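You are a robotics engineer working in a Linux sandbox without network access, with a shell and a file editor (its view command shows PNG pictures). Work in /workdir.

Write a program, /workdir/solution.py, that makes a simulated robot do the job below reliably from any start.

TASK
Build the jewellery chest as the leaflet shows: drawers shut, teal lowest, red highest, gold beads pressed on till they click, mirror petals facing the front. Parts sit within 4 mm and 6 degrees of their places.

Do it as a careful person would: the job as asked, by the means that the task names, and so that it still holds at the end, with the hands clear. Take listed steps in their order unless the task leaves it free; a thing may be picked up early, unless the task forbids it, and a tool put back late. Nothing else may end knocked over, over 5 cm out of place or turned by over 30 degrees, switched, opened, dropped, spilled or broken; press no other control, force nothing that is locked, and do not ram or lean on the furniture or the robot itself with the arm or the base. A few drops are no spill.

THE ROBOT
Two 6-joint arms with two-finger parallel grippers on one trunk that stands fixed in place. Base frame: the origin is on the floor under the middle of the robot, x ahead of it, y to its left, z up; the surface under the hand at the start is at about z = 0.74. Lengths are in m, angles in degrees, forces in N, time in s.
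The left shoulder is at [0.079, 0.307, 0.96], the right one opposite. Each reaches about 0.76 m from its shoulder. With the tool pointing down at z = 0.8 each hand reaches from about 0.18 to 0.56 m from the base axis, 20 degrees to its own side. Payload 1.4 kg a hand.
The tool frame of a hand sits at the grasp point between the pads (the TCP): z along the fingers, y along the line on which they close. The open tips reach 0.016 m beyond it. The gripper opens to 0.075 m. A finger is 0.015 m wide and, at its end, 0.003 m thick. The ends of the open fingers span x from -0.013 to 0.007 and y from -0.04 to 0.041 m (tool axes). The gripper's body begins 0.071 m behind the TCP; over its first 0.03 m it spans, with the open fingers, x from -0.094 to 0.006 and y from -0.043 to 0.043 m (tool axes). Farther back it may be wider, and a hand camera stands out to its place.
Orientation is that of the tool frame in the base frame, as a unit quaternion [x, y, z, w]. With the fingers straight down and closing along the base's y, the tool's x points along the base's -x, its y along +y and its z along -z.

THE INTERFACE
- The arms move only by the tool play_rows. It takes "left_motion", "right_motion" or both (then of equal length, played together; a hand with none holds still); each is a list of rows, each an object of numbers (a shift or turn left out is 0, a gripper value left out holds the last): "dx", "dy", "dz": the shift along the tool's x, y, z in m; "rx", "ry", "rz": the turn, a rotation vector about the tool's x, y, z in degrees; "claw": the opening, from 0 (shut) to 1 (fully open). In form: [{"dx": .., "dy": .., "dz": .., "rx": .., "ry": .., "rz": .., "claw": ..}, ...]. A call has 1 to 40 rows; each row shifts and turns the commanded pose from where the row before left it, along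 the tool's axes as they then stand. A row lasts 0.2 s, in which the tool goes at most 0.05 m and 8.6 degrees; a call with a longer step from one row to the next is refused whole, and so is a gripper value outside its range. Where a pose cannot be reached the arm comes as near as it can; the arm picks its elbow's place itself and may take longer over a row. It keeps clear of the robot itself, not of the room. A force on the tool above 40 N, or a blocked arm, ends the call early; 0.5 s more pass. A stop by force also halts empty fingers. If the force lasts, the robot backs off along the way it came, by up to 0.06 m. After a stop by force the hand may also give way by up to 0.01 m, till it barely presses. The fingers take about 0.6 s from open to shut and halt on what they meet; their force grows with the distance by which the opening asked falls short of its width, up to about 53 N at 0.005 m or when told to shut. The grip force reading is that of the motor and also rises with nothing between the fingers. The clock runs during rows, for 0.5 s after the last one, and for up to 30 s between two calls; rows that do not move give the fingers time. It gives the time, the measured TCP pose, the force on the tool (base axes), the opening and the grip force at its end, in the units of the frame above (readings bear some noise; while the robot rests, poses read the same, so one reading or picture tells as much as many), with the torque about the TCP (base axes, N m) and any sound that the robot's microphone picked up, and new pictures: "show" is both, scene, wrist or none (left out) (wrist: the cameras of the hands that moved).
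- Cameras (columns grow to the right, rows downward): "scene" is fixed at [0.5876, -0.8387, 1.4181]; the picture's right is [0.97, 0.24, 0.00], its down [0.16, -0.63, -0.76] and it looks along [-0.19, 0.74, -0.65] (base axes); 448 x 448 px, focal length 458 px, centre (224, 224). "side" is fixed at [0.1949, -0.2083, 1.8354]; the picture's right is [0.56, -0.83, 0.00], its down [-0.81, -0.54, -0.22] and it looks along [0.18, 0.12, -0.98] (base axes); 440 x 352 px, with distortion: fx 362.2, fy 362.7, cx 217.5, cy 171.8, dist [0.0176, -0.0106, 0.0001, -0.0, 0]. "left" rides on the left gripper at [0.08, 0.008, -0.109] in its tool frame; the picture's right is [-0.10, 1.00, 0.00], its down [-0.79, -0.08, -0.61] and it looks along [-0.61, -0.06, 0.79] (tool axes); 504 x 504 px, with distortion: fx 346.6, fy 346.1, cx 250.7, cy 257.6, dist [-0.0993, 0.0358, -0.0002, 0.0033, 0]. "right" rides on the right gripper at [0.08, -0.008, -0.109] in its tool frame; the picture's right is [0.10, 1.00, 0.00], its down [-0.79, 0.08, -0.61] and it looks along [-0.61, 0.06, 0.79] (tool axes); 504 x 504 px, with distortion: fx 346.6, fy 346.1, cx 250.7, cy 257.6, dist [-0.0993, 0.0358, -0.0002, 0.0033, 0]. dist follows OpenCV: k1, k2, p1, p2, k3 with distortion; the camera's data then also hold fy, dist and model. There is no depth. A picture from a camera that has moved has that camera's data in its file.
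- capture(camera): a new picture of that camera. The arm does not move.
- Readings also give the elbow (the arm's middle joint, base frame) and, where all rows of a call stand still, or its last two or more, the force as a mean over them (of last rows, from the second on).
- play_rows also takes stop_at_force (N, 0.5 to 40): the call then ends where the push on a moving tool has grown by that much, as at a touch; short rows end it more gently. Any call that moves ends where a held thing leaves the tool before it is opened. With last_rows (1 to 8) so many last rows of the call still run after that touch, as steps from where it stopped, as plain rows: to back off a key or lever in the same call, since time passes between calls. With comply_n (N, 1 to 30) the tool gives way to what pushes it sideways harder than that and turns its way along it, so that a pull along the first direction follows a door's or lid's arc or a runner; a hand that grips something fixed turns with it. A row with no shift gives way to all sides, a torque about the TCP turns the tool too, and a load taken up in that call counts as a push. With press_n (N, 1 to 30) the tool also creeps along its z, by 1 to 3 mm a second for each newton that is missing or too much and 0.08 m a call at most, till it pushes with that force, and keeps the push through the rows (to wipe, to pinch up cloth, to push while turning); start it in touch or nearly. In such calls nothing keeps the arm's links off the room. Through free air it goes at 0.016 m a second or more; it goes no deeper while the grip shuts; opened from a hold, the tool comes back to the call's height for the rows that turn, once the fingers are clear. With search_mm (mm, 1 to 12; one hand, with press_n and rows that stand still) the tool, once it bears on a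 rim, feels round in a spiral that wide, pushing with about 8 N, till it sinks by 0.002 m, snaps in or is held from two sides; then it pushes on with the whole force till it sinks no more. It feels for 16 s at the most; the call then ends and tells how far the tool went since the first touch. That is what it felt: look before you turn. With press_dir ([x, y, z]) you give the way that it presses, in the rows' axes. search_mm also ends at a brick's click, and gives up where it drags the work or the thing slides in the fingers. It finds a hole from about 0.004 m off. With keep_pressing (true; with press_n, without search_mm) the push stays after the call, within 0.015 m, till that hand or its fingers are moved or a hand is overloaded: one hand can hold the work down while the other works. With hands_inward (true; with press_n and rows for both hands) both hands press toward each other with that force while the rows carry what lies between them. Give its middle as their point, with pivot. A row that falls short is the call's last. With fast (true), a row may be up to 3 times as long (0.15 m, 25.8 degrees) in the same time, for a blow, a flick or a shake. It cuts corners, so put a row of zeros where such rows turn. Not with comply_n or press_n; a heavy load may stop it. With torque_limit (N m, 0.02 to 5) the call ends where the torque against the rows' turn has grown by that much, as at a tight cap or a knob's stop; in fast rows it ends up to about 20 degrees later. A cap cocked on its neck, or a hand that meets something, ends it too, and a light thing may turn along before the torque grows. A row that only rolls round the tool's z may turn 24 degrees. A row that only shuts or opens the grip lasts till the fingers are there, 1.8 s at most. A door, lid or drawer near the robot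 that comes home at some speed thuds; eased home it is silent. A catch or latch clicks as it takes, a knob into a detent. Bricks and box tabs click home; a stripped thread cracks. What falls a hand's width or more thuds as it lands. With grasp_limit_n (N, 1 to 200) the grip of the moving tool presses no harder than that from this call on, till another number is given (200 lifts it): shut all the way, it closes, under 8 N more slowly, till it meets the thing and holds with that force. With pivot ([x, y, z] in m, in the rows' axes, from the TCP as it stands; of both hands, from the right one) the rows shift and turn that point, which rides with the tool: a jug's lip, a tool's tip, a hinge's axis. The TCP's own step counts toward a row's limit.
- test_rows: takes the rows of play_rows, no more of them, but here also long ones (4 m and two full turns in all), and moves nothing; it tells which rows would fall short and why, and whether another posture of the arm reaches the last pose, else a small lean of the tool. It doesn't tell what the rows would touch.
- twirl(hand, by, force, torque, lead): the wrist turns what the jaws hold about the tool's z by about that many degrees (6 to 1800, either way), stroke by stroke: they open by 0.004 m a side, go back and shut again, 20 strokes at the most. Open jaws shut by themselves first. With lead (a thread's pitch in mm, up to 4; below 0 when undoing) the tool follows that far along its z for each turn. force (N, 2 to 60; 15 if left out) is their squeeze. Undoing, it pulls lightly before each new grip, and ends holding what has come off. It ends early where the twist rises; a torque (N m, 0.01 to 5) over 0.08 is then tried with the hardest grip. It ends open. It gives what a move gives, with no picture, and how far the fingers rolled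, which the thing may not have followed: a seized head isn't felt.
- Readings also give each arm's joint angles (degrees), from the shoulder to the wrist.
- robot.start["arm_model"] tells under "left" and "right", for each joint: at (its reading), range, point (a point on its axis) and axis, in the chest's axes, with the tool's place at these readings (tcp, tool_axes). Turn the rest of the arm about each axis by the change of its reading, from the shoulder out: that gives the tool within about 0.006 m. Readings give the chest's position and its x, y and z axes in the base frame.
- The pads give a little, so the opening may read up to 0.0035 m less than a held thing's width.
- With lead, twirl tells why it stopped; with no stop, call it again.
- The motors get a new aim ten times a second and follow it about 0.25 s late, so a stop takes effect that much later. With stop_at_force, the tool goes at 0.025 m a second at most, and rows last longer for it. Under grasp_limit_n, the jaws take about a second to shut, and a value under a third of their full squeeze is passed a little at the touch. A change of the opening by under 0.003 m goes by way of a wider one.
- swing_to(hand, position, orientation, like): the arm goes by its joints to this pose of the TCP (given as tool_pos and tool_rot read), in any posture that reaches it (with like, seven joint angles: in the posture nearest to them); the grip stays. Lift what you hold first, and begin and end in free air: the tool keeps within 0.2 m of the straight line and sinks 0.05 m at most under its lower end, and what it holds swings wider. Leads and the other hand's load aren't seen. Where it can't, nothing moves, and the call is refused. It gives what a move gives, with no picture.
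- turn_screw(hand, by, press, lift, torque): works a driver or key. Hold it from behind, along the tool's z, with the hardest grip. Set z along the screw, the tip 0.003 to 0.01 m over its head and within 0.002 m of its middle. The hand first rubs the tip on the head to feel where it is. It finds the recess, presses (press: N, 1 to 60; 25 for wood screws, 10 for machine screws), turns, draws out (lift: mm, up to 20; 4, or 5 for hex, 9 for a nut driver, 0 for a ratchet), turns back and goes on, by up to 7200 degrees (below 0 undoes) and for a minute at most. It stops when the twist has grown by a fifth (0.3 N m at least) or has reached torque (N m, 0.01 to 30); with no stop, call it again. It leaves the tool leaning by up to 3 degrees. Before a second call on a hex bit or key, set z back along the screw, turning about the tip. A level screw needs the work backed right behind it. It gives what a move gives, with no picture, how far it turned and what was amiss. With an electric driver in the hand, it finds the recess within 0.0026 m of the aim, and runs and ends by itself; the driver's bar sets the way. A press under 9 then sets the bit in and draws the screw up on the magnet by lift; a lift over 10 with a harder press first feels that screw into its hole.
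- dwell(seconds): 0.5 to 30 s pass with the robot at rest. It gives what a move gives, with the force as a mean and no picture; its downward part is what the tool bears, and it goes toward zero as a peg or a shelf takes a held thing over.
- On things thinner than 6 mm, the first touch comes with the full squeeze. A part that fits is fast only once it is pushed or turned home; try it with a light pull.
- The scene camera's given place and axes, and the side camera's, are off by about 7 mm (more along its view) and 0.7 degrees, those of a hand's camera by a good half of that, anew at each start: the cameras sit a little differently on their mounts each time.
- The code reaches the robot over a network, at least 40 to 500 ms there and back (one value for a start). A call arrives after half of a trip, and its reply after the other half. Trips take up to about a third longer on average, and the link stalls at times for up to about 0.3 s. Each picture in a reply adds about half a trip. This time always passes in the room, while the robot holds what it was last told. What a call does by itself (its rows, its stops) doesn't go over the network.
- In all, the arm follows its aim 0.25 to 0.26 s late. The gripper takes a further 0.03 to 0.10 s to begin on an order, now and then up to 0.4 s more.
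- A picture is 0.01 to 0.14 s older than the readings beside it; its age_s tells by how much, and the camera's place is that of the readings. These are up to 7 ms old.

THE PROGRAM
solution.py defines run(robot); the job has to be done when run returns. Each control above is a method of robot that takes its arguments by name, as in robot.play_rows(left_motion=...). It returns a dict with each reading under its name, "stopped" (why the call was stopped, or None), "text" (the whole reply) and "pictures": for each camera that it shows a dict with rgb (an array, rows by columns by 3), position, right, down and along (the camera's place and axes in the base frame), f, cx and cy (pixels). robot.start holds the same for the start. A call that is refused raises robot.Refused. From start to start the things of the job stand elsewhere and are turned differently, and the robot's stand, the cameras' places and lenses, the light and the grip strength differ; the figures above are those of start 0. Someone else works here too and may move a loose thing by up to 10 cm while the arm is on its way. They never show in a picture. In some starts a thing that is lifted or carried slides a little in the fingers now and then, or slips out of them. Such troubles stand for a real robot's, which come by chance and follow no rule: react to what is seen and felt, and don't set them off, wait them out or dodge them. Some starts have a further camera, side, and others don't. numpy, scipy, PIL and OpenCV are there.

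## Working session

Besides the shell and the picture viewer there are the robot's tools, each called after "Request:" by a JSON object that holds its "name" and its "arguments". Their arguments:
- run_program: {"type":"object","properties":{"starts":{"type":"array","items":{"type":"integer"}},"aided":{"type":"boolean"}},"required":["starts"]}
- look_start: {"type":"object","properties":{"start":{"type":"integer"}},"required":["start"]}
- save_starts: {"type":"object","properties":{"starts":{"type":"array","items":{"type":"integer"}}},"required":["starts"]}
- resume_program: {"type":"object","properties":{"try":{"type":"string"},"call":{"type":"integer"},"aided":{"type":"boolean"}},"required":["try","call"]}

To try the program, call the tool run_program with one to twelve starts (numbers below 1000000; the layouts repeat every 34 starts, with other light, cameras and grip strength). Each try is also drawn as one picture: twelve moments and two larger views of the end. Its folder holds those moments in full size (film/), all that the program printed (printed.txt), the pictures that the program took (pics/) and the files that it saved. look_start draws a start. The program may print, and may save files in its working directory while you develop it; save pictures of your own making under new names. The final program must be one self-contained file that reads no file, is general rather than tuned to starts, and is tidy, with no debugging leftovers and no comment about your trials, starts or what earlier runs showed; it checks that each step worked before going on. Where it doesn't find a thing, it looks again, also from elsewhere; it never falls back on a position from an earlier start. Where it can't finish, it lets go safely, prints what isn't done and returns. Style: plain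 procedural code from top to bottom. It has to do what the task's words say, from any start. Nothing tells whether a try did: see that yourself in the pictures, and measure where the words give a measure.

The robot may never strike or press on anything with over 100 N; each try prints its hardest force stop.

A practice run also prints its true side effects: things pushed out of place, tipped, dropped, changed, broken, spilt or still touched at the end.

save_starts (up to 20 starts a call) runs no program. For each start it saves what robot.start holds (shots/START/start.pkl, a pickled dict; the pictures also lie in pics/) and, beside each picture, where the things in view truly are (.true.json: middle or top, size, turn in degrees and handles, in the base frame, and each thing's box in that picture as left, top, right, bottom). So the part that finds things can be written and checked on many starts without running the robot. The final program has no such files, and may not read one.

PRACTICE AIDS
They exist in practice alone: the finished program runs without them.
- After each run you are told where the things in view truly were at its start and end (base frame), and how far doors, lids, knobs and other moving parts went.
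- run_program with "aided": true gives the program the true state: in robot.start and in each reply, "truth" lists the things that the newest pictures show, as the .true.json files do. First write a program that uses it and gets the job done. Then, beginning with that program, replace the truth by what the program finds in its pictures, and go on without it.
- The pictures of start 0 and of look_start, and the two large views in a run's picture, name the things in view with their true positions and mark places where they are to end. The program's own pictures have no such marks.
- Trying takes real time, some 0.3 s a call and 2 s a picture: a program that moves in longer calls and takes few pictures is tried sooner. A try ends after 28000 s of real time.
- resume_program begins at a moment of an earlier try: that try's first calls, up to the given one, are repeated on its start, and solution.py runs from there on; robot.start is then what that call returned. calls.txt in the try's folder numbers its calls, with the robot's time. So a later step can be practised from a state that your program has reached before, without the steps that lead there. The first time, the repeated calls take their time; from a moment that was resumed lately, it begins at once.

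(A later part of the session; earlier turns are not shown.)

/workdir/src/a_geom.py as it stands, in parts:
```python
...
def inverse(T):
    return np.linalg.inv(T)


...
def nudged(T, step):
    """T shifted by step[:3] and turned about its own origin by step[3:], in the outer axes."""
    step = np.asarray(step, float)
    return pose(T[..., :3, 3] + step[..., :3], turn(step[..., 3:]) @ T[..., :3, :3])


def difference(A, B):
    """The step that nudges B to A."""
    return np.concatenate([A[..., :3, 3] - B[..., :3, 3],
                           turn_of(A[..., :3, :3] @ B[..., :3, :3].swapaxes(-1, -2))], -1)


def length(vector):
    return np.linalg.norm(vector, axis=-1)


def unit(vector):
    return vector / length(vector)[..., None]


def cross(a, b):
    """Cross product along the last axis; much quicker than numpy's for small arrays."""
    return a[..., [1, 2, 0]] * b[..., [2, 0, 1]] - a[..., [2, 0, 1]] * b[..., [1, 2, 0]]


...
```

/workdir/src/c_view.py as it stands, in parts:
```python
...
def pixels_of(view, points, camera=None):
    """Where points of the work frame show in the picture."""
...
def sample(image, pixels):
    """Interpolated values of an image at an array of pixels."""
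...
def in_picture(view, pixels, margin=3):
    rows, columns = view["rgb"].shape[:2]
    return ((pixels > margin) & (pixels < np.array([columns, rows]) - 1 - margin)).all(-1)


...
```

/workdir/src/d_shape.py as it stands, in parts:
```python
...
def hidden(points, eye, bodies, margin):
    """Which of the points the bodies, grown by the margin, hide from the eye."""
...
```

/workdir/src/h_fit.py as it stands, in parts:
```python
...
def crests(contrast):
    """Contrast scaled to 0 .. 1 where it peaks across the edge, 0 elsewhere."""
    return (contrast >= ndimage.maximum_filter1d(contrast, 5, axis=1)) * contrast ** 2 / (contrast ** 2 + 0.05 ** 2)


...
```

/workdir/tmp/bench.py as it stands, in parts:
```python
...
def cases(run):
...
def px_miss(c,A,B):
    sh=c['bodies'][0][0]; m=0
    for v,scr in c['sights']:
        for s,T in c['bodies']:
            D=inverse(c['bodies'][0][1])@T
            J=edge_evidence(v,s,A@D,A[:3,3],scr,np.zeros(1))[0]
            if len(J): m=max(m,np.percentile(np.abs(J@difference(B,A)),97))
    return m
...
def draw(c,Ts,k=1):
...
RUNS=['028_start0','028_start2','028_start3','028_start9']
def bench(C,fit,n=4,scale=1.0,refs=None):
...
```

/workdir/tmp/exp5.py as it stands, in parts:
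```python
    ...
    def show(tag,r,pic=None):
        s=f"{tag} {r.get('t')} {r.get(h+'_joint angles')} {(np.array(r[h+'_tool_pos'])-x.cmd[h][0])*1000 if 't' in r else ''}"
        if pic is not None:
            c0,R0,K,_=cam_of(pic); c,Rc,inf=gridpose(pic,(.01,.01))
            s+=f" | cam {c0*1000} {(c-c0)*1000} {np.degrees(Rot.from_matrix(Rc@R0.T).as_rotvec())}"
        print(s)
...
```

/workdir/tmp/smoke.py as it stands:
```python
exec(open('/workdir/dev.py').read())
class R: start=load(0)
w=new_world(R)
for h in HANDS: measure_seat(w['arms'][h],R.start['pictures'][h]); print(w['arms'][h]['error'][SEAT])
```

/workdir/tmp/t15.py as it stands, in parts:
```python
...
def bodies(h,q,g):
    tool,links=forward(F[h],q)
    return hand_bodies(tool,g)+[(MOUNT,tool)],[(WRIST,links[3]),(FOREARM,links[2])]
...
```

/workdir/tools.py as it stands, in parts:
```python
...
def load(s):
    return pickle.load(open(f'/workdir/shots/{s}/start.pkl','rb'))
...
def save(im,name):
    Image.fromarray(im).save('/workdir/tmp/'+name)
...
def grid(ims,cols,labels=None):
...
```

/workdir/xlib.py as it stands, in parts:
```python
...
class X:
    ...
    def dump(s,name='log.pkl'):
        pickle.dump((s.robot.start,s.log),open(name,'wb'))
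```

```bash
cd /workdir && cat > tmp/fit2.py <<'E'
OPT=dict(n=1500,keep=30,lev=.5,pen=.008,col=.5,modes=3,orient=0.,outside=0.,shrink=.65)
def edge_evidence(view, shape, T, pivot, screens, steps):
    eye, edges = view["pose"][:3, 3], shape["edges"] @ T[:3, :3].T
    points = edges[:, 0] + T[:3, 3]
    facing = (edges[:, 2:] * unit(eye - points)[:, None]).sum(2) > 0.02
    use = (facing[:, 0] != facing[:, 1]) | (facing.all(1) & ((edges[:, 2] * edges[:, 3]).sum(1) < 0.65))
    use &= in_picture(view, pixels_of(view, points), 5) & ((points - eye) @ view["pose"][:3, 2] > 25)
    use[use] = ~(hidden(points[use], eye, [(shape, T)], -0.2) | hidden(points[use], eye, screens, 1.2))
    points, edges, facing, colours = points[use], edges[use], facing[use], shape["edge colours"][use]
    pixels = pixels_of(view, points)
    slopes = np.stack([pixels_of(view, points + 0.1 * axis) - pixels for axis in (X, Y, Z)], 2) / 0.1
    along = (slopes @ edges[:, 1, :, None])[..., 0]
    long_enough = length(along) > 0.25 * np.abs(slopes).max((1, 2))
    along = unit(along + 1e-9)
    across = along[:, ::-1] * [-1, 1]
    by_shift = (across[:, None] @ slopes)[:, 0]
    A = np.c_[by_shift, np.radians(cross(points - pivot, by_shift))]
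    spots = (pixels[:, None, None] + np.r_[steps - 0.7, steps + 0.7][:, None, None] * across[:, None, None]
             + np.array([-2.0, 0, 2])[:, None] * along[:, None, None])
    tones = sample(view["log"], spots)
    def strength(change):
        light = change.mean(2)
        return np.sqrt(light ** 2 + 3 * ((change - light[..., None]) ** 2).sum(2))
    n=len(steps); m=tones.mean(2)
    contrast = strength(m[:, n:] - m[:, :n])
    if OPT['orient']:
        d=tones[:,:,2]-tones[:,:,0]; contrast=np.maximum(contrast-OPT['orient']*strength((d[:,n:]+d[:,:n])/2)*1.4/4,0)
    fitting = np.zeros_like(contrast)
    for k in (0, 1):
        inward = unit(cross(cross(edges[:, 3 - k], edges[:, 2 + k]), edges[:, 2 + k]))
        offset = np.clip(2 * (inward * by_shift).sum(1), -2, 2)
        spots = pixels[:, None] + (steps + offset[:, None])[..., None] * across[:, None]
        outs = pixels[:, None] + (steps - 2*np.sign(offset)[:, None])[..., None] * across[:, None]
        for colour in set(colours[:, k]) & set(view.get("like", ())):
            rows = (colours[:, k] == colour) & facing[:, k]
            fitting[rows] += sample(view["like"][colour], spots[rows]) / facing[rows].sum(1)[:, None]
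            if OPT['outside']:
                rows &= ~facing[:,1-k]
                fitting[rows] -= OPT['outside']*sample(view["like"][colour], outs[rows])
    return A[long_enough], contrast[long_enough], fitting[long_enough], pixels[long_enough]

def shares_of(A, doubt):
    pull = (A @ np.linalg.solve(np.eye(6) + doubt @ A.T @ A * 5 / len(A), doubt) * A).sum(1)
    pull = (1-OPT['lev']) + OPT['lev']*np.minimum(pull / pull.mean(), 6)
    return pull / pull.sum()

def rough_steps(A, contrast, fitting, steps, doubt, offset, width, count):
    chance, peaks, rows = np.random.default_rng(0), crests(contrast), np.arange(len(A))
    values, vectors = np.linalg.eigh(doubt)
    root, pitch, shares = vectors * np.sqrt(np.maximum(values, 1e-9)), steps[1] - steps[0], shares_of(A, doubt)
    A, centre, best = A @ root, np.linalg.solve(root, offset), np.zeros((1, 6))
    while True:
        kernel = np.maximum(1 - (np.arange(-int(1.5 * width/pitch), int(1.5 * width/pitch) + 1) / (1.5 * width/pitch + 0.1)) ** 2, 0)
        table = ndimage.grey_dilation(peaks + OPT['col'] * fitting, structure=(kernel - 1)[None], mode="nearest") if OPT.get('both') else ndimage.grey_dilation(peaks, structure=(kernel - 1)[None], mode="nearest") + OPT['col'] * fitting
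        spread = np.linalg.cholesky(np.linalg.inv(np.eye(6) + A.T @ (A * shares[:, None]) / (OPT.get('step',1.2) * width) ** 2)) if len(best)>1 or offset.any() else 1.2*np.eye(6)
        tried = np.vstack([best, best[chance.integers(len(best), size=OPT['n'])] + chance.normal(size=(OPT['n'], 6)) @ spread.T])
        index = np.clip(((tried @ A.T - steps[0]) / pitch + 0.5).astype(int), 0, len(steps) - 1)
        score = table[rows, index] @ shares - OPT['pen'] * ((tried + centre) ** 2).sum(1)
        order, best = np.argsort(-score)[:300], []
        moves = tried[order] @ (A * np.sqrt(shares)[:, None]).T
        while len(order) and len(best) < (OPT['keep'] if width>1 else count):
            best.append(tried[order[0]])
            apart = length(moves - moves[0]) > (OPT.get('apart',.5) * width if width>1 else 2)
            order, moves = order[apart], moves[apart]
        best = np.array(best)
        if width <= 1:
            return best @ root.T
        width = max(1, OPT['shrink'] * width)

def fit_bodies(sights, bodies, doubt):
    def evidence(T, steps):
        moved = [(shape, T @ inverse(guess) @ each) for shape, each in bodies]
        found = [edge_evidence(view, *body, T[:3, 3], screens + moved[:i] + moved[i + 1:], steps)
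                 for view, screens in sights for i, body in enumerate(moved)]
        return [np.vstack(column) for column in zip(*found)][:3]

    guess = bodies[0][1]
    near = np.arange(-4, 4.1, 0.5)
    A = evidence(guess, near)[0]
    if len(A) < 12:
        return guess, 0.0
    spread = np.sqrt((A @ doubt * A).sum(1))
    steps = np.arange(-1, 1, 0.7/np.clip(4 + 3 * spread.max(), 6, 80)) * np.clip(4 + 3 * spread.max(), 6, 80)
    results = [(-np.inf, guess, 0.0)]
    for step in rough_steps(*evidence(guess, steps), steps, doubt, np.zeros(6), max(1.5, OPT.get('w0',.45) * spread.mean()), OPT['modes']):
        T = nudged(guess, step)
        if OPT.get('again',1):
            mid = np.arange(-14, 14, 0.7); found = evidence(T, mid)
            if len(found[0]) < 12: continue
            T = nudged(T, rough_steps(*found, mid, doubt, step + 1e-9, 2.3, 1)[0])
        for width in (2, 1.5, 1.2):
            A, contrast, fitting = evidence(T, near)
            if len(A) < 12:
                break
            peaks, rows = crests(contrast), np.arange(len(A))
            index = (peaks * np.sqrt(contrast) * np.exp(-0.5 * (near / width) ** 2))[:, 1:-1].argmax(1) + 1
            before, peak, after = (contrast[rows, index + k] for k in (-1, 0, 1))
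            miss = near[index] + 0.5 * np.clip(0.5 * (after - before) / np.maximum(2 * peak - before - after, 1e-6), -1, 1)
            step, offset = np.zeros(6), difference(T, guess)
            for _ in range(3):
                trust = peaks[rows, index] / (1 + ((miss - A @ step) / (0.5 * width)) ** 2) ** 2 * min(1, 20 * len(sights) / len(A)) / 0.5 ** 2
                H = A.T @ (A * trust[:, None])
                step = np.linalg.solve(np.eye(6) + doubt @ H, doubt @ (A.T @ (trust * miss) + H @ offset)) - offset
            T = nudged(T, step)
        else:
            shares, offset = shares_of(A, doubt), difference(T, guess)
            shown = (np.abs(miss - A @ step) < 1.2) & (peaks[rows, index] > 0.3)
            score = shares @ (peaks[rows, index] * np.maximum(1 - ((miss - A @ step) / 2) ** 2, 0) + OPT['col'] * fitting[:, len(near) // 2]) - OPT['pen'] * offset @ np.linalg.pinv(doubt) @ offset
            results.append((score, T, float(shares @ shown)))
    score, T, support = max(results, key=lambda each: each[0])
    LAST[0]=score + OPT['pen'] * difference(T, guess) @ np.linalg.pinv(doubt) @ difference(T, guess)
    return T, support
LAST=[0]
E
cat > tmp/b2.py <<'E'
__name__='x'; exec(open('/workdir/tmp/bench.py').read()); exec(open('/workdir/tmp/fit2.py').read())
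C=[c for r in RUNS for c in cases(r)]
C=[c for k,c in enumerate(C) if c['typ']=='held' or (c['typ']=='free' and k%2==0)]
for o in sys.argv[1:]:
    keep=dict(OPT); OPT.update(eval('dict(%s)'%o)); print(o); bench(C,fit_bodies,3); OPT.clear(); OPT.update(keep)
E
(OMP_NUM_THREADS=1 timeout 560 python tmp/b2.py "" "both=1" > tmp/o1.txt 2>&1 &  OMP_NUM_THREADS=1 timeout 560 python tmp/b2.py "orient=1" "outside=.6" > tmp/o2.txt 2>&1; wait); cat tmp/o1.txt tmp/o2.txt
```

```text
  held 90 ok 0.644 gross 0.144 supp ok p10/50 [0.74 0.87] gross p50/90 [0.87 0.92]
  free 174 ok 0.874 gross 0.034 supp ok p10/50 [0.76 0.85] gross p50/90 [0.74 0.84]
  0.54 s/fit
both=1
  held 90 ok 0.611 gross 0.167 supp ok p10/50 [0.74 0.86] gross p50/90 [0.88 0.92]
  free 174 ok 0.856 gross 0.034 supp ok p10/50 [0.78 0.86] gross p50/90 [0.68 0.82]
  0.54 s/fit
orient=1
  held 90 ok 0.633 gross 0.156 supp ok p10/50 [0.72 0.83] gross p50/90 [0.86 0.91]
  free 174 ok 0.879 gross 0.023 supp ok p10/50 [0.74 0.82] gross p50/90 [0.66 0.79]
  0.55 s/fit
outside=.6
  held 90 ok 0.633 gross 0.156 supp ok p10/50 [0.74 0.87] gross p50/90 [0.88 0.94]
  free 174 ok 0.885 gross 0.040 supp ok p10/50 [0.77 0.85] gross p50/90 [0.72 0.85]
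  0.56 s/fit
```

```bash
cd /workdir && cat > tmp/b3.py <<'E'
__name__='x'; exec(open('/workdir/tmp/bench.py').read()); exec(open('/workdir/tmp/fit2.py').read())
C=[c for r in RUNS for c in cases(r)]; OPT.update(orient=.7,outside=.5)
half=int(sys.argv[1]); out={}
for k,c in enumerate(C):
    if k%2!=half or c['typ']=='anchor': continue
    rng=np.random.default_rng(k+999); ref=c['bodies'][0][1]; R=[]
    for j in range(7):
        T,s=fit_bodies(c['sights'],moved(c,nudged(ref,(j>0)*rng.multivariate_normal(np.zeros(6),c['doubt']))),c['doubt']); d=difference(T,ref)
        R.append((LAST[0]-.003*d@np.linalg.pinv(c['doubt'])@d,s,T))
    R.sort(key=lambda r:-r[0]); out[k]=R[0][2]; m=[px_miss(c,R[0][2],r[2]) for r in R]; lm=px_miss(c,R[0][2],ref)
    if lm>3.5 or sum(x>3.5 for x in m)>2: print(k,c['run'][4:],c['nos'],c['typ'],c['kind'],'logged %.0fpx'%lm,difference(R[0][2],ref).round(0),' '.join('%.2f:%.0f'%(r[0],x) for r,x in zip(R,m)))
pickle.dump(out,open(f'/workdir/tmp/refs{half}.pkl','wb'))
E
(OMP_NUM_THREADS=1 timeout 560 python tmp/b3.py 0 > tmp/o1.txt 2>&1 &  OMP_NUM_THREADS=1 timeout 560 python tmp/b3.py 1 > tmp/o2.txt 2>&1; wait); cat tmp/o1.txt tmp/o2.txt | sort -n | sed 's/  */ /g'
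```

```text
42 start0 [32] held top logged 7px [ 1. 3. -0. 2. -1. 1.] 1.30:0 1.29:0 1.29:0 1.28:1 1.21:2 1.21:7 1.21:6
47 start0 [35] free top logged 4px [ 2. 1. -2. 1. 1. 1.] 1.17:0 1.17:0 1.16:0 1.16:0 1.15:1 1.15:1 1.14:1
51 start0 [38, 39] held teal logged 8px [-0. -3. -0. -0. 0. 0.] 1.18:0 1.18:0 1.18:0 1.17:0 1.17:0 1.17:1 1.16:1
60 start0 [44] free teal logged 2px [-1. -0. -0. -0. 0. 2.] 1.26:0 1.25:1 1.24:1 1.20:4 1.18:3 1.15:5 1.12:5
62 start0 [45] free teal logged 0px [-4. 1. 3. 2. -2. 6.] 1.15:0 1.13:1 1.07:1 1.05:3 1.04:6 1.03:7 0.57:4
65 start0 [47] free purple logged 28px [ 18. -16. 2. -2. 2. -4.] 1.00:0 0.81:5 0.69:35 0.68:14 0.66:34 0.63:28 0.56:18
77 start0 [56, 57] held red logged 5px [ 2. -0. -2. -0. -3. -1.] 0.94:0 0.93:0 0.92:3 0.92:2 0.92:2 0.92:4 0.91:2
87 start2 [6] free top logged 4px [-1. -1. 0. 2. -1. 1.] 1.19:0 1.17:0 1.17:1 1.17:0 1.16:0 1.13:1 1.12:4
96 start2 [8] free side logged 1px [ 1. 0. -1. 0. 0. 0.] 1.13:0 1.13:1 1.12:1 1.12:5 1.07:4 0.95:17 0.92:10
127 start3 [10] free short logged 17px [-9. 6. 0. -0. -0. -7.] 1.02:0 1.01:1 0.98:0 0.88:17 0.88:16 0.87:17 0.83:19
128 start3 [11] free side logged 1px [ 2. -0. -1. -0. -1. 0.] 1.11:0 1.10:0 1.10:2 1.08:1 1.02:4 0.96:4 0.95:10
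137 start3 [17, 18] held side logged 12px [-0. -0. 4. 0. 0. 0.] 1.17:0 1.16:1 1.16:0 1.16:1 1.16:1 1.16:1 0.92:12
140 start3 [19] free side logged 11px [-4. 2. -4. -4. 2. -2.] 1.10:0 1.09:0 1.09:0 1.09:0 1.07:1 1.03:1 0.97:3
142 start3 [20] free side logged 5px [ 3. 2. -1. -0. 5. 3.] 0.93:0 0.89:3 0.88:3 0.83:4 0.80:5 0.77:9 0.75:5
143 start3 [21] free side logged 21px [-1. -0. -2. -0. -6. 1.] 0.94:0 0.88:9 0.87:8 0.85:20 0.82:7 0.82:24 0.82:19
145 start3 [22, 23] held side logged 7px [ 0. -0. -5. -0. -0. 0.] 1.04:0 1.04:1 1.04:0 1.04:3 1.04:3 1.03:1 1.02:1
148 start3 [24] free side logged 6px [-0. 6. -4. -2. -0. 6.] 1.08:0 1.02:1 1.01:6 0.99:3 0.97:6 0.94:6 0.94:8
151 start9 [6] free top logged 9px [-2. 2. 1. -5. -0. -5.] 1.09:0 1.09:0 1.09:0 1.07:0 1.07:0 1.07:0 1.06:1
176 start9 [18] free side logged 6px [-5. -1. -1. -1. 3. 1.] 1.10:0 1.10:0 1.10:0 1.09:1 1.07:1 1.05:2 1.02:2
179 start9 [20, 21] held side logged 8px [ 0. -0. 4. 0. 0. -0.] 1.03:0 1.03:0 1.02:1 1.02:1 1.01:1 1.01:1 1.00:1
184 start9 [24] held back logged 3px [-3. 4. 2. 0. -0. -1.] 1.10:0 1.10:1 1.09:2 1.07:4 1.03:3 1.01:67 1.00:56
185 start9 [25] held back logged 5px [-1. 8. -2. 5. 1. 1.] 1.04:0 1.03:0 1.03:2 0.99:4 0.97:6 0.93:10 0.75:26
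191 start9 [29] free top logged 12px [-1. 3. 1. -4. 2. -0.] 1.20:0 1.20:0 1.20:0 1.20:0 1.19:1 1.17:1 1.06:2
192 start9 [30] held top logged 24px [-1. -7. -3. 0. 2. 1.] 1.19:0 1.15:0 1.14:0 1.13:0 1.13:1 1.00:4 0.90:3
193 start9 [31] held top logged 32px [-9. -2. -1. 0. -1. -1.] 1.29:0 1.29:1 1.28:1 1.27:1 1.27:1 1.20:3 1.19:2
```

```bash
cd /workdir && cat > tmp/b4.py <<'E'
__name__='x'; exec(open('/workdir/tmp/bench.py').read())
C=[c for r in RUNS for c in cases(r)]; refs={**pickle.load(open('tmp/refs0.pkl','rb')),**pickle.load(open('tmp/refs1.pkl','rb'))}
ims=[];lab=[]
for k in map(int,sys.argv[1:]):
    for im in draw(C[k],[C[k]['bodies'][0][1],refs[k]]): ims.append(im[:380]); lab.append(str(k))
save(grid(ims,3,lab),'a.png')
E
python tmp/b4.py 65 127 143 184 185 51 77; ./lg 028_start0 "===== purple" 22
```

```text
664 ===== purple drawer
664 plan purple drawer 0.6s [('right', -21, 0, 22, 0.6, 0.0, -0.8, 6)]
664 > pick purple drawer
 678 look#47 r  [-0.8 -0.1 -0.8 0 0 -0.2]
 678 fit 47 purple [1.8 -0.5 0.8 -0.1 0 0.5] 0.47
678 < pick False 
678 > find purple drawer
 682 look#48 r  [-0.5 -0.9 -0.7 0.1 -0.1 0]
 682 fit 48 purple [3.4 -0.5 0.1 0.7 1.5 -0.3] 0.57
 682 fit 48 purple [-2.5 -0.8 -0.3 -0.1 0.8 -1.4] 0.88
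682 plan purple drawer 0.2s [('right', -21, 0, 22, 0.6, 0.0, -0.8, 6)]
682 > pick purple drawer
 689 look#49 r  [-0.1 0.5 -0.4 0 0 -0.1]
 689 fit 49 purple [0.6 0.1 0.3 0.1 -0.1 -0.1] 0.82
  692 claw right 0.00 -> 4.30
694 > put purple drawer T[-36.5 0 58 0 0 0]
 707 > take_aim purple drawer T[-36.5 0 58 0 0 0]
  711 look#50 l  [1.1 1 0.2 0 0 0.1]
  711 look#51 r  [-1.4 0.1 -0.1 0.1 0.1 0.3]
  711 fit 51 plinth [0.3 -0.4 0 0 0 -0.3] 0.98
  711 fit 50 plinth [0.6 0.5 0.1 0 0.1 0] 0.78
  711 fit 51 50 purple [1.3 0.2 0.4 0.1 0 0.2] 0.71
```

View /workdir/tmp/a.png

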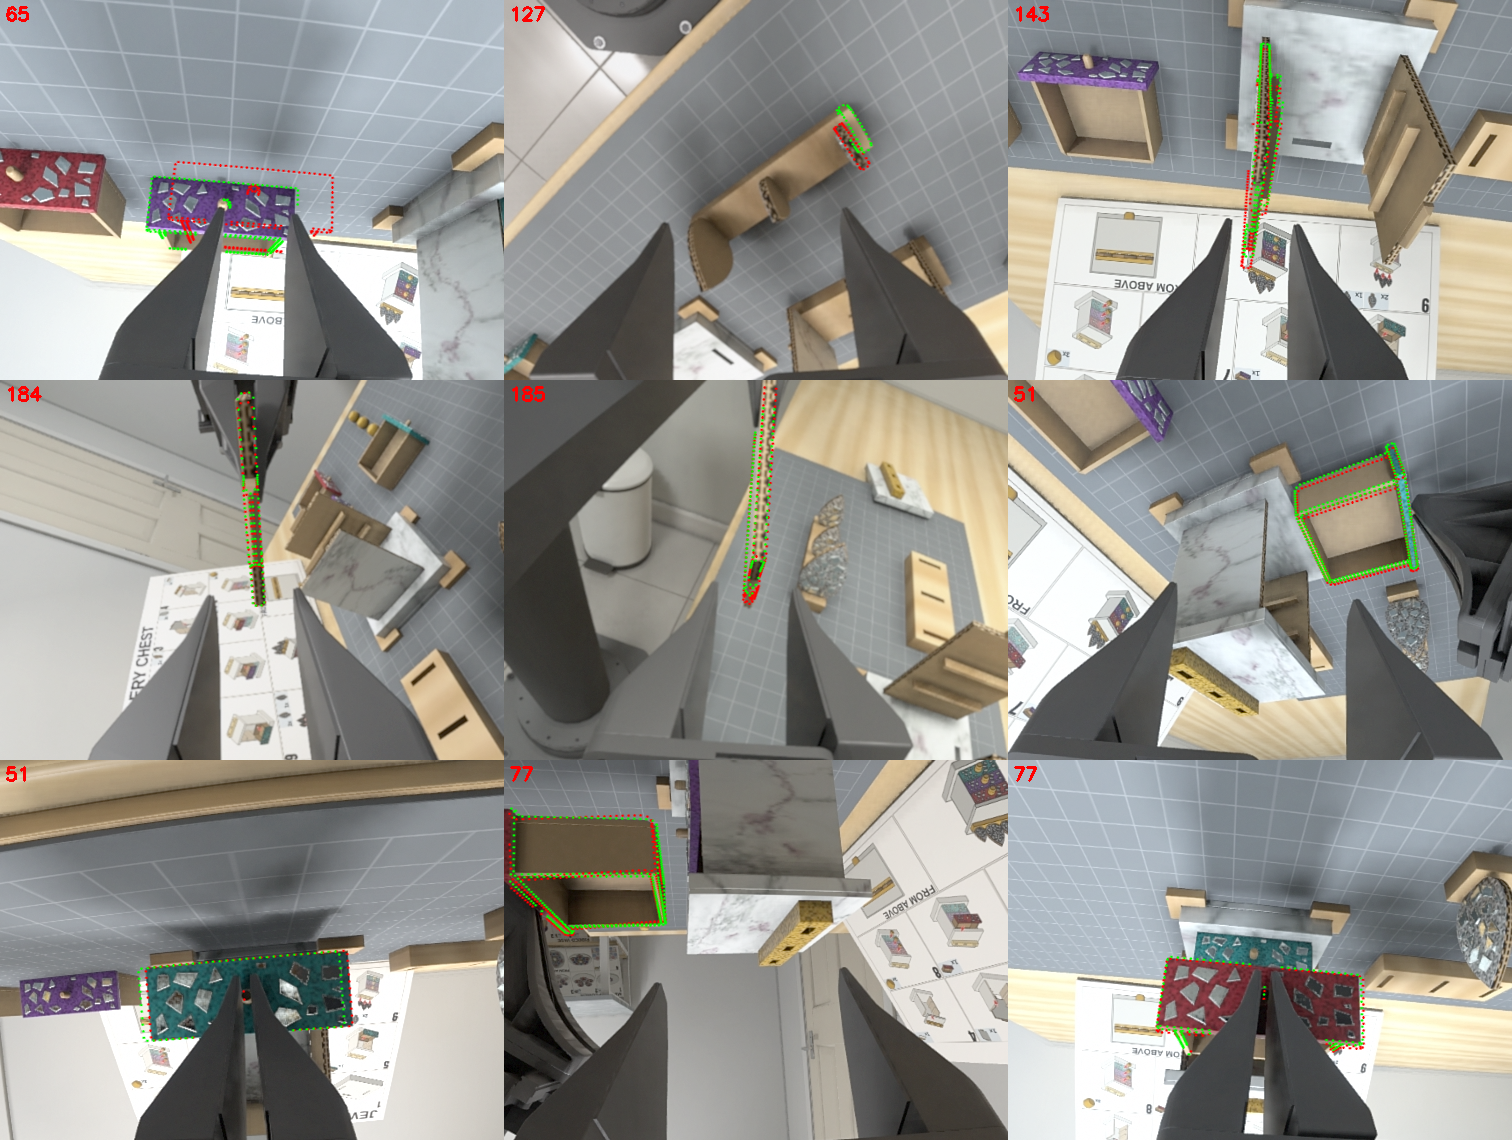

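```bash
cd /workdir && cat > tmp/b2.py <<'E'
__name__='x'; exec(open('/workdir/tmp/bench.py').read()); exec(open('/workdir/tmp/fit2.py').read())
C=[c for r in RUNS for c in cases(r)]; refs={**pickle.load(open('tmp/refs0.pkl','rb')),**pickle.load(open('tmp/refs1.pkl','rb'))}
K=[k for k,c in enumerate(C) if (c['typ']=='held' or (c['typ']=='free' and k%3==0)) and k not in (65,127,143,142,148,140,184,185,145)]
OPT.update(orient=.7,outside=.5)
for o in sys.argv[1:]:
    keep=dict(OPT); OPT.update(eval('dict(%s)'%o)); print(o); bench([C[k] for k in K],fit_bodies,4,1.3,[refs[k] for k in K]); OPT.clear(); OPT.update(keep)
E
(OMP_NUM_THREADS=1 timeout 570 python tmp/b2.py "" "pen=.004" "lev=.8" "n=3000,keep=60" > tmp/o1.txt 2>&1 &  OMP_NUM_THREADS=1 timeout 570 python tmp/b2.py "again=0" "modes=1" "w0=.25" "orient=0,outside=0" "col=1" > tmp/o2.txt 2>&1; wait); cat tmp/o1.txt tmp/o2.txt | cut -c1-34
```

```text
  held 108 ok 0.880 gross 0.074 su
  free 128 ok 0.930 gross 0.016 su
  0.60 s/fit
pen=.004
  held 108 ok 0.898 gross 0.046 su
  free 128 ok 0.930 gross 0.016 su
  0.60 s/fit
lev=.8
  held 108 ok 0.833 gross 0.074 su
  free 128 ok 0.938 gross 0.008 su
  0.60 s/fit
again=0
  held 108 ok 0.778 gross 0.139 su
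  free 128 ok 0.867 gross 0.047 su
  0.40 s/fit
modes=1
  held 108 ok 0.833 gross 0.111 su
  free 128 ok 0.922 gross 0.031 su
  0.31 s/fit
w0=.25
  held 108 ok 0.852 gross 0.083 su
  free 128 ok 0.930 gross 0.008 su
  0.58 s/fit
orient=0,outside=0
  held 108 ok 0.824 gross 0.093 su
  free 128 ok 0.938 gross 0.016 su
  0.57 s/fit
```

```bash
cd /workdir && cat > tmp/b5.py <<'E'
__name__='x'; exec(open('/workdir/tmp/bench.py').read()); exec(open('/workdir/tmp/fit2.py').read())
C=[c for r in RUNS for c in cases(r)]; refs={**pickle.load(open('tmp/refs0.pkl','rb')),**pickle.load(open('tmp/refs1.pkl','rb'))}
K=[k for k,c in enumerate(C) if (c['typ']=='held' or (c['typ']=='free' and k%3==0)) and k not in (65,127,143,142,148,140,184,185,145)]
OPT.update(orient=.7,outside=.5,pen=.005)
for k in K[int(sys.argv[1])::2]:
    c=C[k]; rng=np.random.default_rng(k); _,s0=fit_bodies(c['sights'],moved(c,refs[k]),c['doubt']/9); l0=LAST[0]; o=[]
    for j in range(5):
        d=1.3*rng.multivariate_normal(np.zeros(6),c['doubt']); T,s=fit_bodies(c['sights'],moved(c,nudged(refs[k],d)),c['doubt']); m=px_miss(c,refs[k],T)
        if m>3.5: o.append('%.0fpx %.1fmm z%.1f %.2f/%.2f'%(m,length(difference(T,refs[k])[:3]),np.sqrt(d@np.linalg.pinv(c['doubt'])@d),LAST[0],s))
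    if o: print(k,c['nos'],c['typ'],c['kind'],'%.2f/%.2f'%(l0,s0),' | '.join(o))
E
(OMP_NUM_THREADS=1 timeout 570 python tmp/b5.py 0 > tmp/o1.txt 2>&1 &  OMP_NUM_THREADS=1 timeout 570 python tmp/b5.py 1 > tmp/o2.txt 2>&1; wait); cat tmp/o1.txt tmp/o2.txt | sort -n
```

```text
9 [8] free short 1.11/0.82 5px 3.3mm z3.5 1.05/0.78 | 5px 5.4mm z4.3 1.01/0.73
20 [16] held side 1.17/0.86 7px 14.7mm z2.6 1.09/0.78 | 11px 31.2mm z5.3 0.87/0.60
33 [25] held back 1.18/0.83 27px 16.1mm z2.8 0.86/0.65 | 4px 2.5mm z2.6 1.06/0.78 | 4px 5.5mm z3.9 1.08/0.75
34 [26] held back 1.17/0.84 21px 9.8mm z3.9 1.06/0.71 | 9px 8.0mm z2.0 1.11/0.72
60 [44] free teal 1.28/0.84 7px 5.2mm z3.1 1.24/0.85
96 [8] free side 1.13/0.78 6px 4.6mm z4.1 0.99/0.64
99 [9] free short 1.19/0.95 8px 5.7mm z2.9 0.94/0.62
107 [15] held side 1.27/0.92 8px 17.3mm z4.0 1.17/0.83
126 [10] free short 1.19/0.90 6px 3.3mm z4.5 1.03/0.74
137 [17, 18] held side 1.17/0.92 5px 1.3mm z4.5 1.11/0.84
150 [25] free side 1.14/0.81 4px 7.7mm z3.7 1.16/0.79 | 4px 8.6mm z4.2 1.15/0.78 | 6px 0.6mm z2.0 1.04/0.74
171 [15] held side 1.14/0.84 13px 11.8mm z3.6 1.08/0.79
177 [19] free side 1.02/0.68 4px 4.3mm z4.0 0.89/0.55
183 [23] free back 1.15/0.93 20px 9.5mm z3.7 1.19/0.82 | 4px 10.3mm z3.9 1.15/0.91 | 4px 3.6mm z3.3 1.03/0.82 | 7px 4.8mm z2.7 1.20/0.76
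187 [26, 27] held back 1.08/0.81 17px 12.3mm z2.8 0.82/0.66 | 11px 7.8mm z3.4 0.89/0.75
193 [31] held top 1.31/0.94 34px 11.0mm z3.8 0.94/0.62
```

```bash
cd /workdir && cp -r src tmp/src_028 && cat > src/h_fit.py <<'E'


# ---------------------------------------------------------------- fitting shapes to pictures

# A pose's score is the share of its edges on contrast, plus this much for the right colours
# next to them, less this much for each squared standard deviation from where it was expected.
COLOUR_WEIGHT, DOUBT_WEIGHT = 0.5, 0.005


def strength(change):
    """The size of a change in the logarithms of red, green and blue; that of hue counts more."""
    light = change.mean(-1)
    return np.sqrt(light ** 2 + 3 * ((change - light[..., None]) ** 2).sum(-1))


def edge_evidence(view, shape, T, pivot, screens, steps):
    """For each point on the shape's visible edges: how a nudge about the pivot moves it across the
    edge, and at the given steps (pixels) across, the picture's contrast and how well the colours next to it fit."""
    eye, edges = view["pose"][:3, 3], shape["edges"] @ T[:3, :3].T
    points = edges[:, 0] + T[:3, 3]
    facing = (edges[:, 2:] * unit(eye - points)[:, None]).sum(2) > 0.02
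    use = (facing[:, 0] != facing[:, 1]) | (facing.all(1) & ((edges[:, 2] * edges[:, 3]).sum(1) < 0.65))
    use &= in_picture(view, pixels_of(view, points), 5) & ((points - eye) @ view["pose"][:3, 2] > 25)
    use[use] = ~(hidden(points[use], eye, [(shape, T)], -0.2) | hidden(points[use], eye, screens, 1.2))
    points, edges, facing, colours = points[use], edges[use], facing[use], shape["edge colours"][use]
    pixels = pixels_of(view, points)
    slopes = np.stack([pixels_of(view, points + 0.1 * axis) - pixels for axis in (X, Y, Z)], 2) / 0.1
    along = (slopes @ edges[:, 1, :, None])[..., 0]
    long_enough = length(along) > 0.25 * np.abs(slopes).max((1, 2))
    along = unit(along + 1e-9)
    across = along[:, ::-1] * [-1, 1]
    by_shift = (across[:, None] @ slopes)[:, 0]
    A = np.c_[by_shift, np.radians(cross(points - pivot, by_shift))]
    line = pixels[:, None] + steps[:, None] * across[:, None]
    tones = np.array([[sample(view["log"], line + (a * across + b * along)[:, None]) for b in (-2, 0, 2)] for a in (-0.7, 0.7)])
    contrast = np.maximum(strength((tones[1] - tones[0]).mean(0)) - 0.25 * strength((tones[:, 2] - tones[:, 0]).mean(0)), 0)
    fitting = np.zeros_like(contrast)
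    for k in (0, 1):
        inward = (unit(cross(cross(edges[:, 3 - k], edges[:, 2 + k]), edges[:, 2 + k])) * by_shift).sum(1)
        inside, outside = (line + (offset[:, None] * across)[:, None] for offset in (np.clip(2 * inward, -2, 2), -2 * np.sign(inward)))
        for colour in set(colours[:, k]) & set(view.get("like", ())):
            rows = (colours[:, k] == colour) & facing[:, k]
            within, beyond = (sample(view["like"][colour], spots[rows]) for spots in (inside, outside))
            fitting[rows] += np.where(facing[rows, 1 - k, None], within / 2, within - beyond / 2)
    return A[long_enough], contrast[long_enough], fitting[long_enough], pixels[long_enough]


def crests(contrast):
    """Contrast scaled to 0 .. 1 where it peaks across the edge, 0 elsewhere."""
    return (contrast >= ndimage.maximum_filter1d(contrast, 5, axis=1)) * contrast ** 2 / (contrast ** 2 + 0.05 ** 2)


def shares_of(A, doubt):
    """Weights of the edge points: more for those that alone tell of some nudge."""
    pull = (A @ np.linalg.solve(np.eye(6) + doubt @ A.T @ A * 5 / len(A), doubt) * A).sum(1)
    pull = 1 + np.minimum(pull / pull.mean(), 6)
    return pull / pull.sum()


def rough_steps(A, contrast, fitting, steps, doubt, offset, width):
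    """Distinct nudges with high scores, the best first, by a random search that narrows from `width` pixels to one.

    The offset is the nudge already made."""
    chance, peaks, shares = np.random.default_rng(0), crests(contrast), shares_of(A, doubt)
    values, vectors = np.linalg.eigh(doubt)
    root, pitch = vectors * np.sqrt(np.maximum(values, 1e-9)), steps[1] - steps[0]
    A, centre, best = A @ root, np.linalg.solve(root, offset), np.zeros((1, 6))
    for blur in np.geomspace(width, 1, 2 + int(2.3 * np.log(width))):
        span, pull = 1.5 * blur / pitch, A * np.sqrt(shares)[:, None]
        kernel = -(np.arange(-int(span), int(span) + 1) / (span + 0.1)) ** 2
        table = ndimage.grey_dilation(peaks, structure=kernel[None], mode="nearest") + COLOUR_WEIGHT * fitting
        spread = np.linalg.cholesky(np.linalg.inv(np.eye(6) + pull.T @ pull / (1.2 * blur) ** 2))
        if blur == width and not offset.any():
            spread = 1.2 * np.eye(6)
        tried = np.vstack([best, best[chance.integers(len(best), size=1500)] + chance.normal(size=(1500, 6)) @ spread.T])
        index = np.clip(((tried @ A.T - steps[0]) / pitch + 0.5).astype(int), 0, len(steps) - 1)
        scores = table[np.arange(len(A)), index] @ shares - DOUBT_WEIGHT * ((tried + centre) ** 2).sum(1)
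        tried, best = tried[np.argsort(-scores)[:300]], []
        while len(tried) and len(best) < 30:
            best.append(tried[0])
            tried = tried[length((tried - tried[0]) @ pull.T) > (blur / 2 if blur > 1.01 else 2)]
        best = np.array(best)
    return best @ root.T


def settle(evidence, guess, T, doubt, views):
    """From a rough pose to the nearest good one: its score, the pose, and the share of its edges that show."""
    wide, near = np.arange(-14, 14, 0.7), np.arange(-4, 4.1, 0.5)
    for width in (None, 2, 1.5, 1.2):
        A, contrast, fitting = evidence(T, near if width else wide)
        if len(A) < 12:
            return -np.inf, guess, 0.0
        if width is None:
            T = nudged(T, rough_steps(A, contrast, fitting, wide, doubt, difference(T, guess), 2.3)[0])
            continue
        peaks, rows = crests(contrast), np.arange(len(A))
        index = (peaks * np.sqrt(contrast) * np.exp(-0.5 * (near / width) ** 2))[:, 1:-1].argmax(1) + 1
        before, peak, after = (contrast[rows, index + k] for k in (-1, 0, 1))
        miss = near[index] + 0.5 * np.clip(0.5 * (after - before) / np.maximum(2 * peak - before - after, 1e-6), -1, 1)
        step, offset, peaks = np.zeros(6), difference(T, guess), peaks[rows, index]
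        for _ in range(3):
            trust = peaks / (1 + ((miss - A @ step) / (0.5 * width)) ** 2) ** 2 * min(1, 20 * views / len(A)) / 0.5 ** 2
            H = A.T @ (A * trust[:, None])
            step = np.linalg.solve(np.eye(6) + doubt @ H, doubt @ (A.T @ (trust * miss) + H @ offset)) - offset
        T = nudged(T, step)
    shares, miss, offset = shares_of(A, doubt), miss - A @ step, difference(T, guess)
    score = shares @ (peaks * np.maximum(1 - (miss / 2) ** 2, 0) + COLOUR_WEIGHT * fitting[:, len(near) // 2])
    return score - DOUBT_WEIGHT * offset @ np.linalg.pinv(doubt) @ offset, T, shares @ ((np.abs(miss) < 1.2) & (peaks > 0.3))


def fit_bodies(sights, bodies, doubt):
    """Moves the (shape, pose) bodies as one, within the doubt about the first, till their edges meet the pictures'.

    sights are (view, screening bodies) pairs.  Gives the first body's pose, and the share of the edges that show there."""
    def evidence(T, steps):
        moved = [(shape, T @ inverse(guess) @ each) for shape, each in bodies]
        found = [edge_evidence(view, *body, T[:3, 3], screens + moved[:i] + moved[i + 1:], steps)
                 for view, screens in sights for i, body in enumerate(moved)]
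        return [np.vstack(column) for column in zip(*found)][:3]

    guess = bodies[0][1]
    A = evidence(guess, np.zeros(1))[0]
    if len(A) < 12:
        return guess, 0.0
    spread = np.sqrt((A @ doubt * A).sum(1))
    reach = np.clip(4 + 3 * spread.max(), 6, 80)
    steps = np.arange(-reach, reach, 0.7)
    rough = rough_steps(*evidence(guess, steps), steps, doubt, np.zeros(6), max(1.5, 0.45 * spread.mean()))
    return max((settle(evidence, guess, nudged(guess, step), doubt, len(sights)) for step in rough[:3]), key=lambda each: each[0])[1:]
E
cat > tmp/b2.py <<'E'
__name__='x'; exec(open('/workdir/tmp/bench.py').read())
C=[c for r in RUNS for c in cases(r)]; refs={**pickle.load(open('tmp/refs0.pkl','rb')),**pickle.load(open('tmp/refs1.pkl','rb'))}
K=[k for k,c in enumerate(C) if (c['typ']=='held' or (c['typ']!='held' and k%3==0)) and k not in (65,127,143,142,148,140,184,185,145)]
bench([C[k] for k in K],fit_bodies,4,1.3,[refs.get(k,C[k]['bodies'][0][1]) for k in K])
E
OMP_NUM_THREADS=1 timeout 570 python tmp/b2.py; python tmp/smoke.py
```

```text
  anchor 92 ok 0.957 gross 0.011 supp ok p10/50 [0.76 0.87] gross p50/90 [0.38 0.38]
  held 108 ok 0.898 gross 0.065 supp ok p10/50 [0.72 0.85] gross p50/90 [0.62 0.73]
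  free 128 ok 0.930 gross 0.016 supp ok p10/50 [0.74 0.85] gross p50/90 [0.5  0.52]
  0.36 s/fit
[-1.77  2.86  1.3   0.    0.    0.  ]
[-2.73 -2.05 -3.03  0.    0.    0.  ]
```

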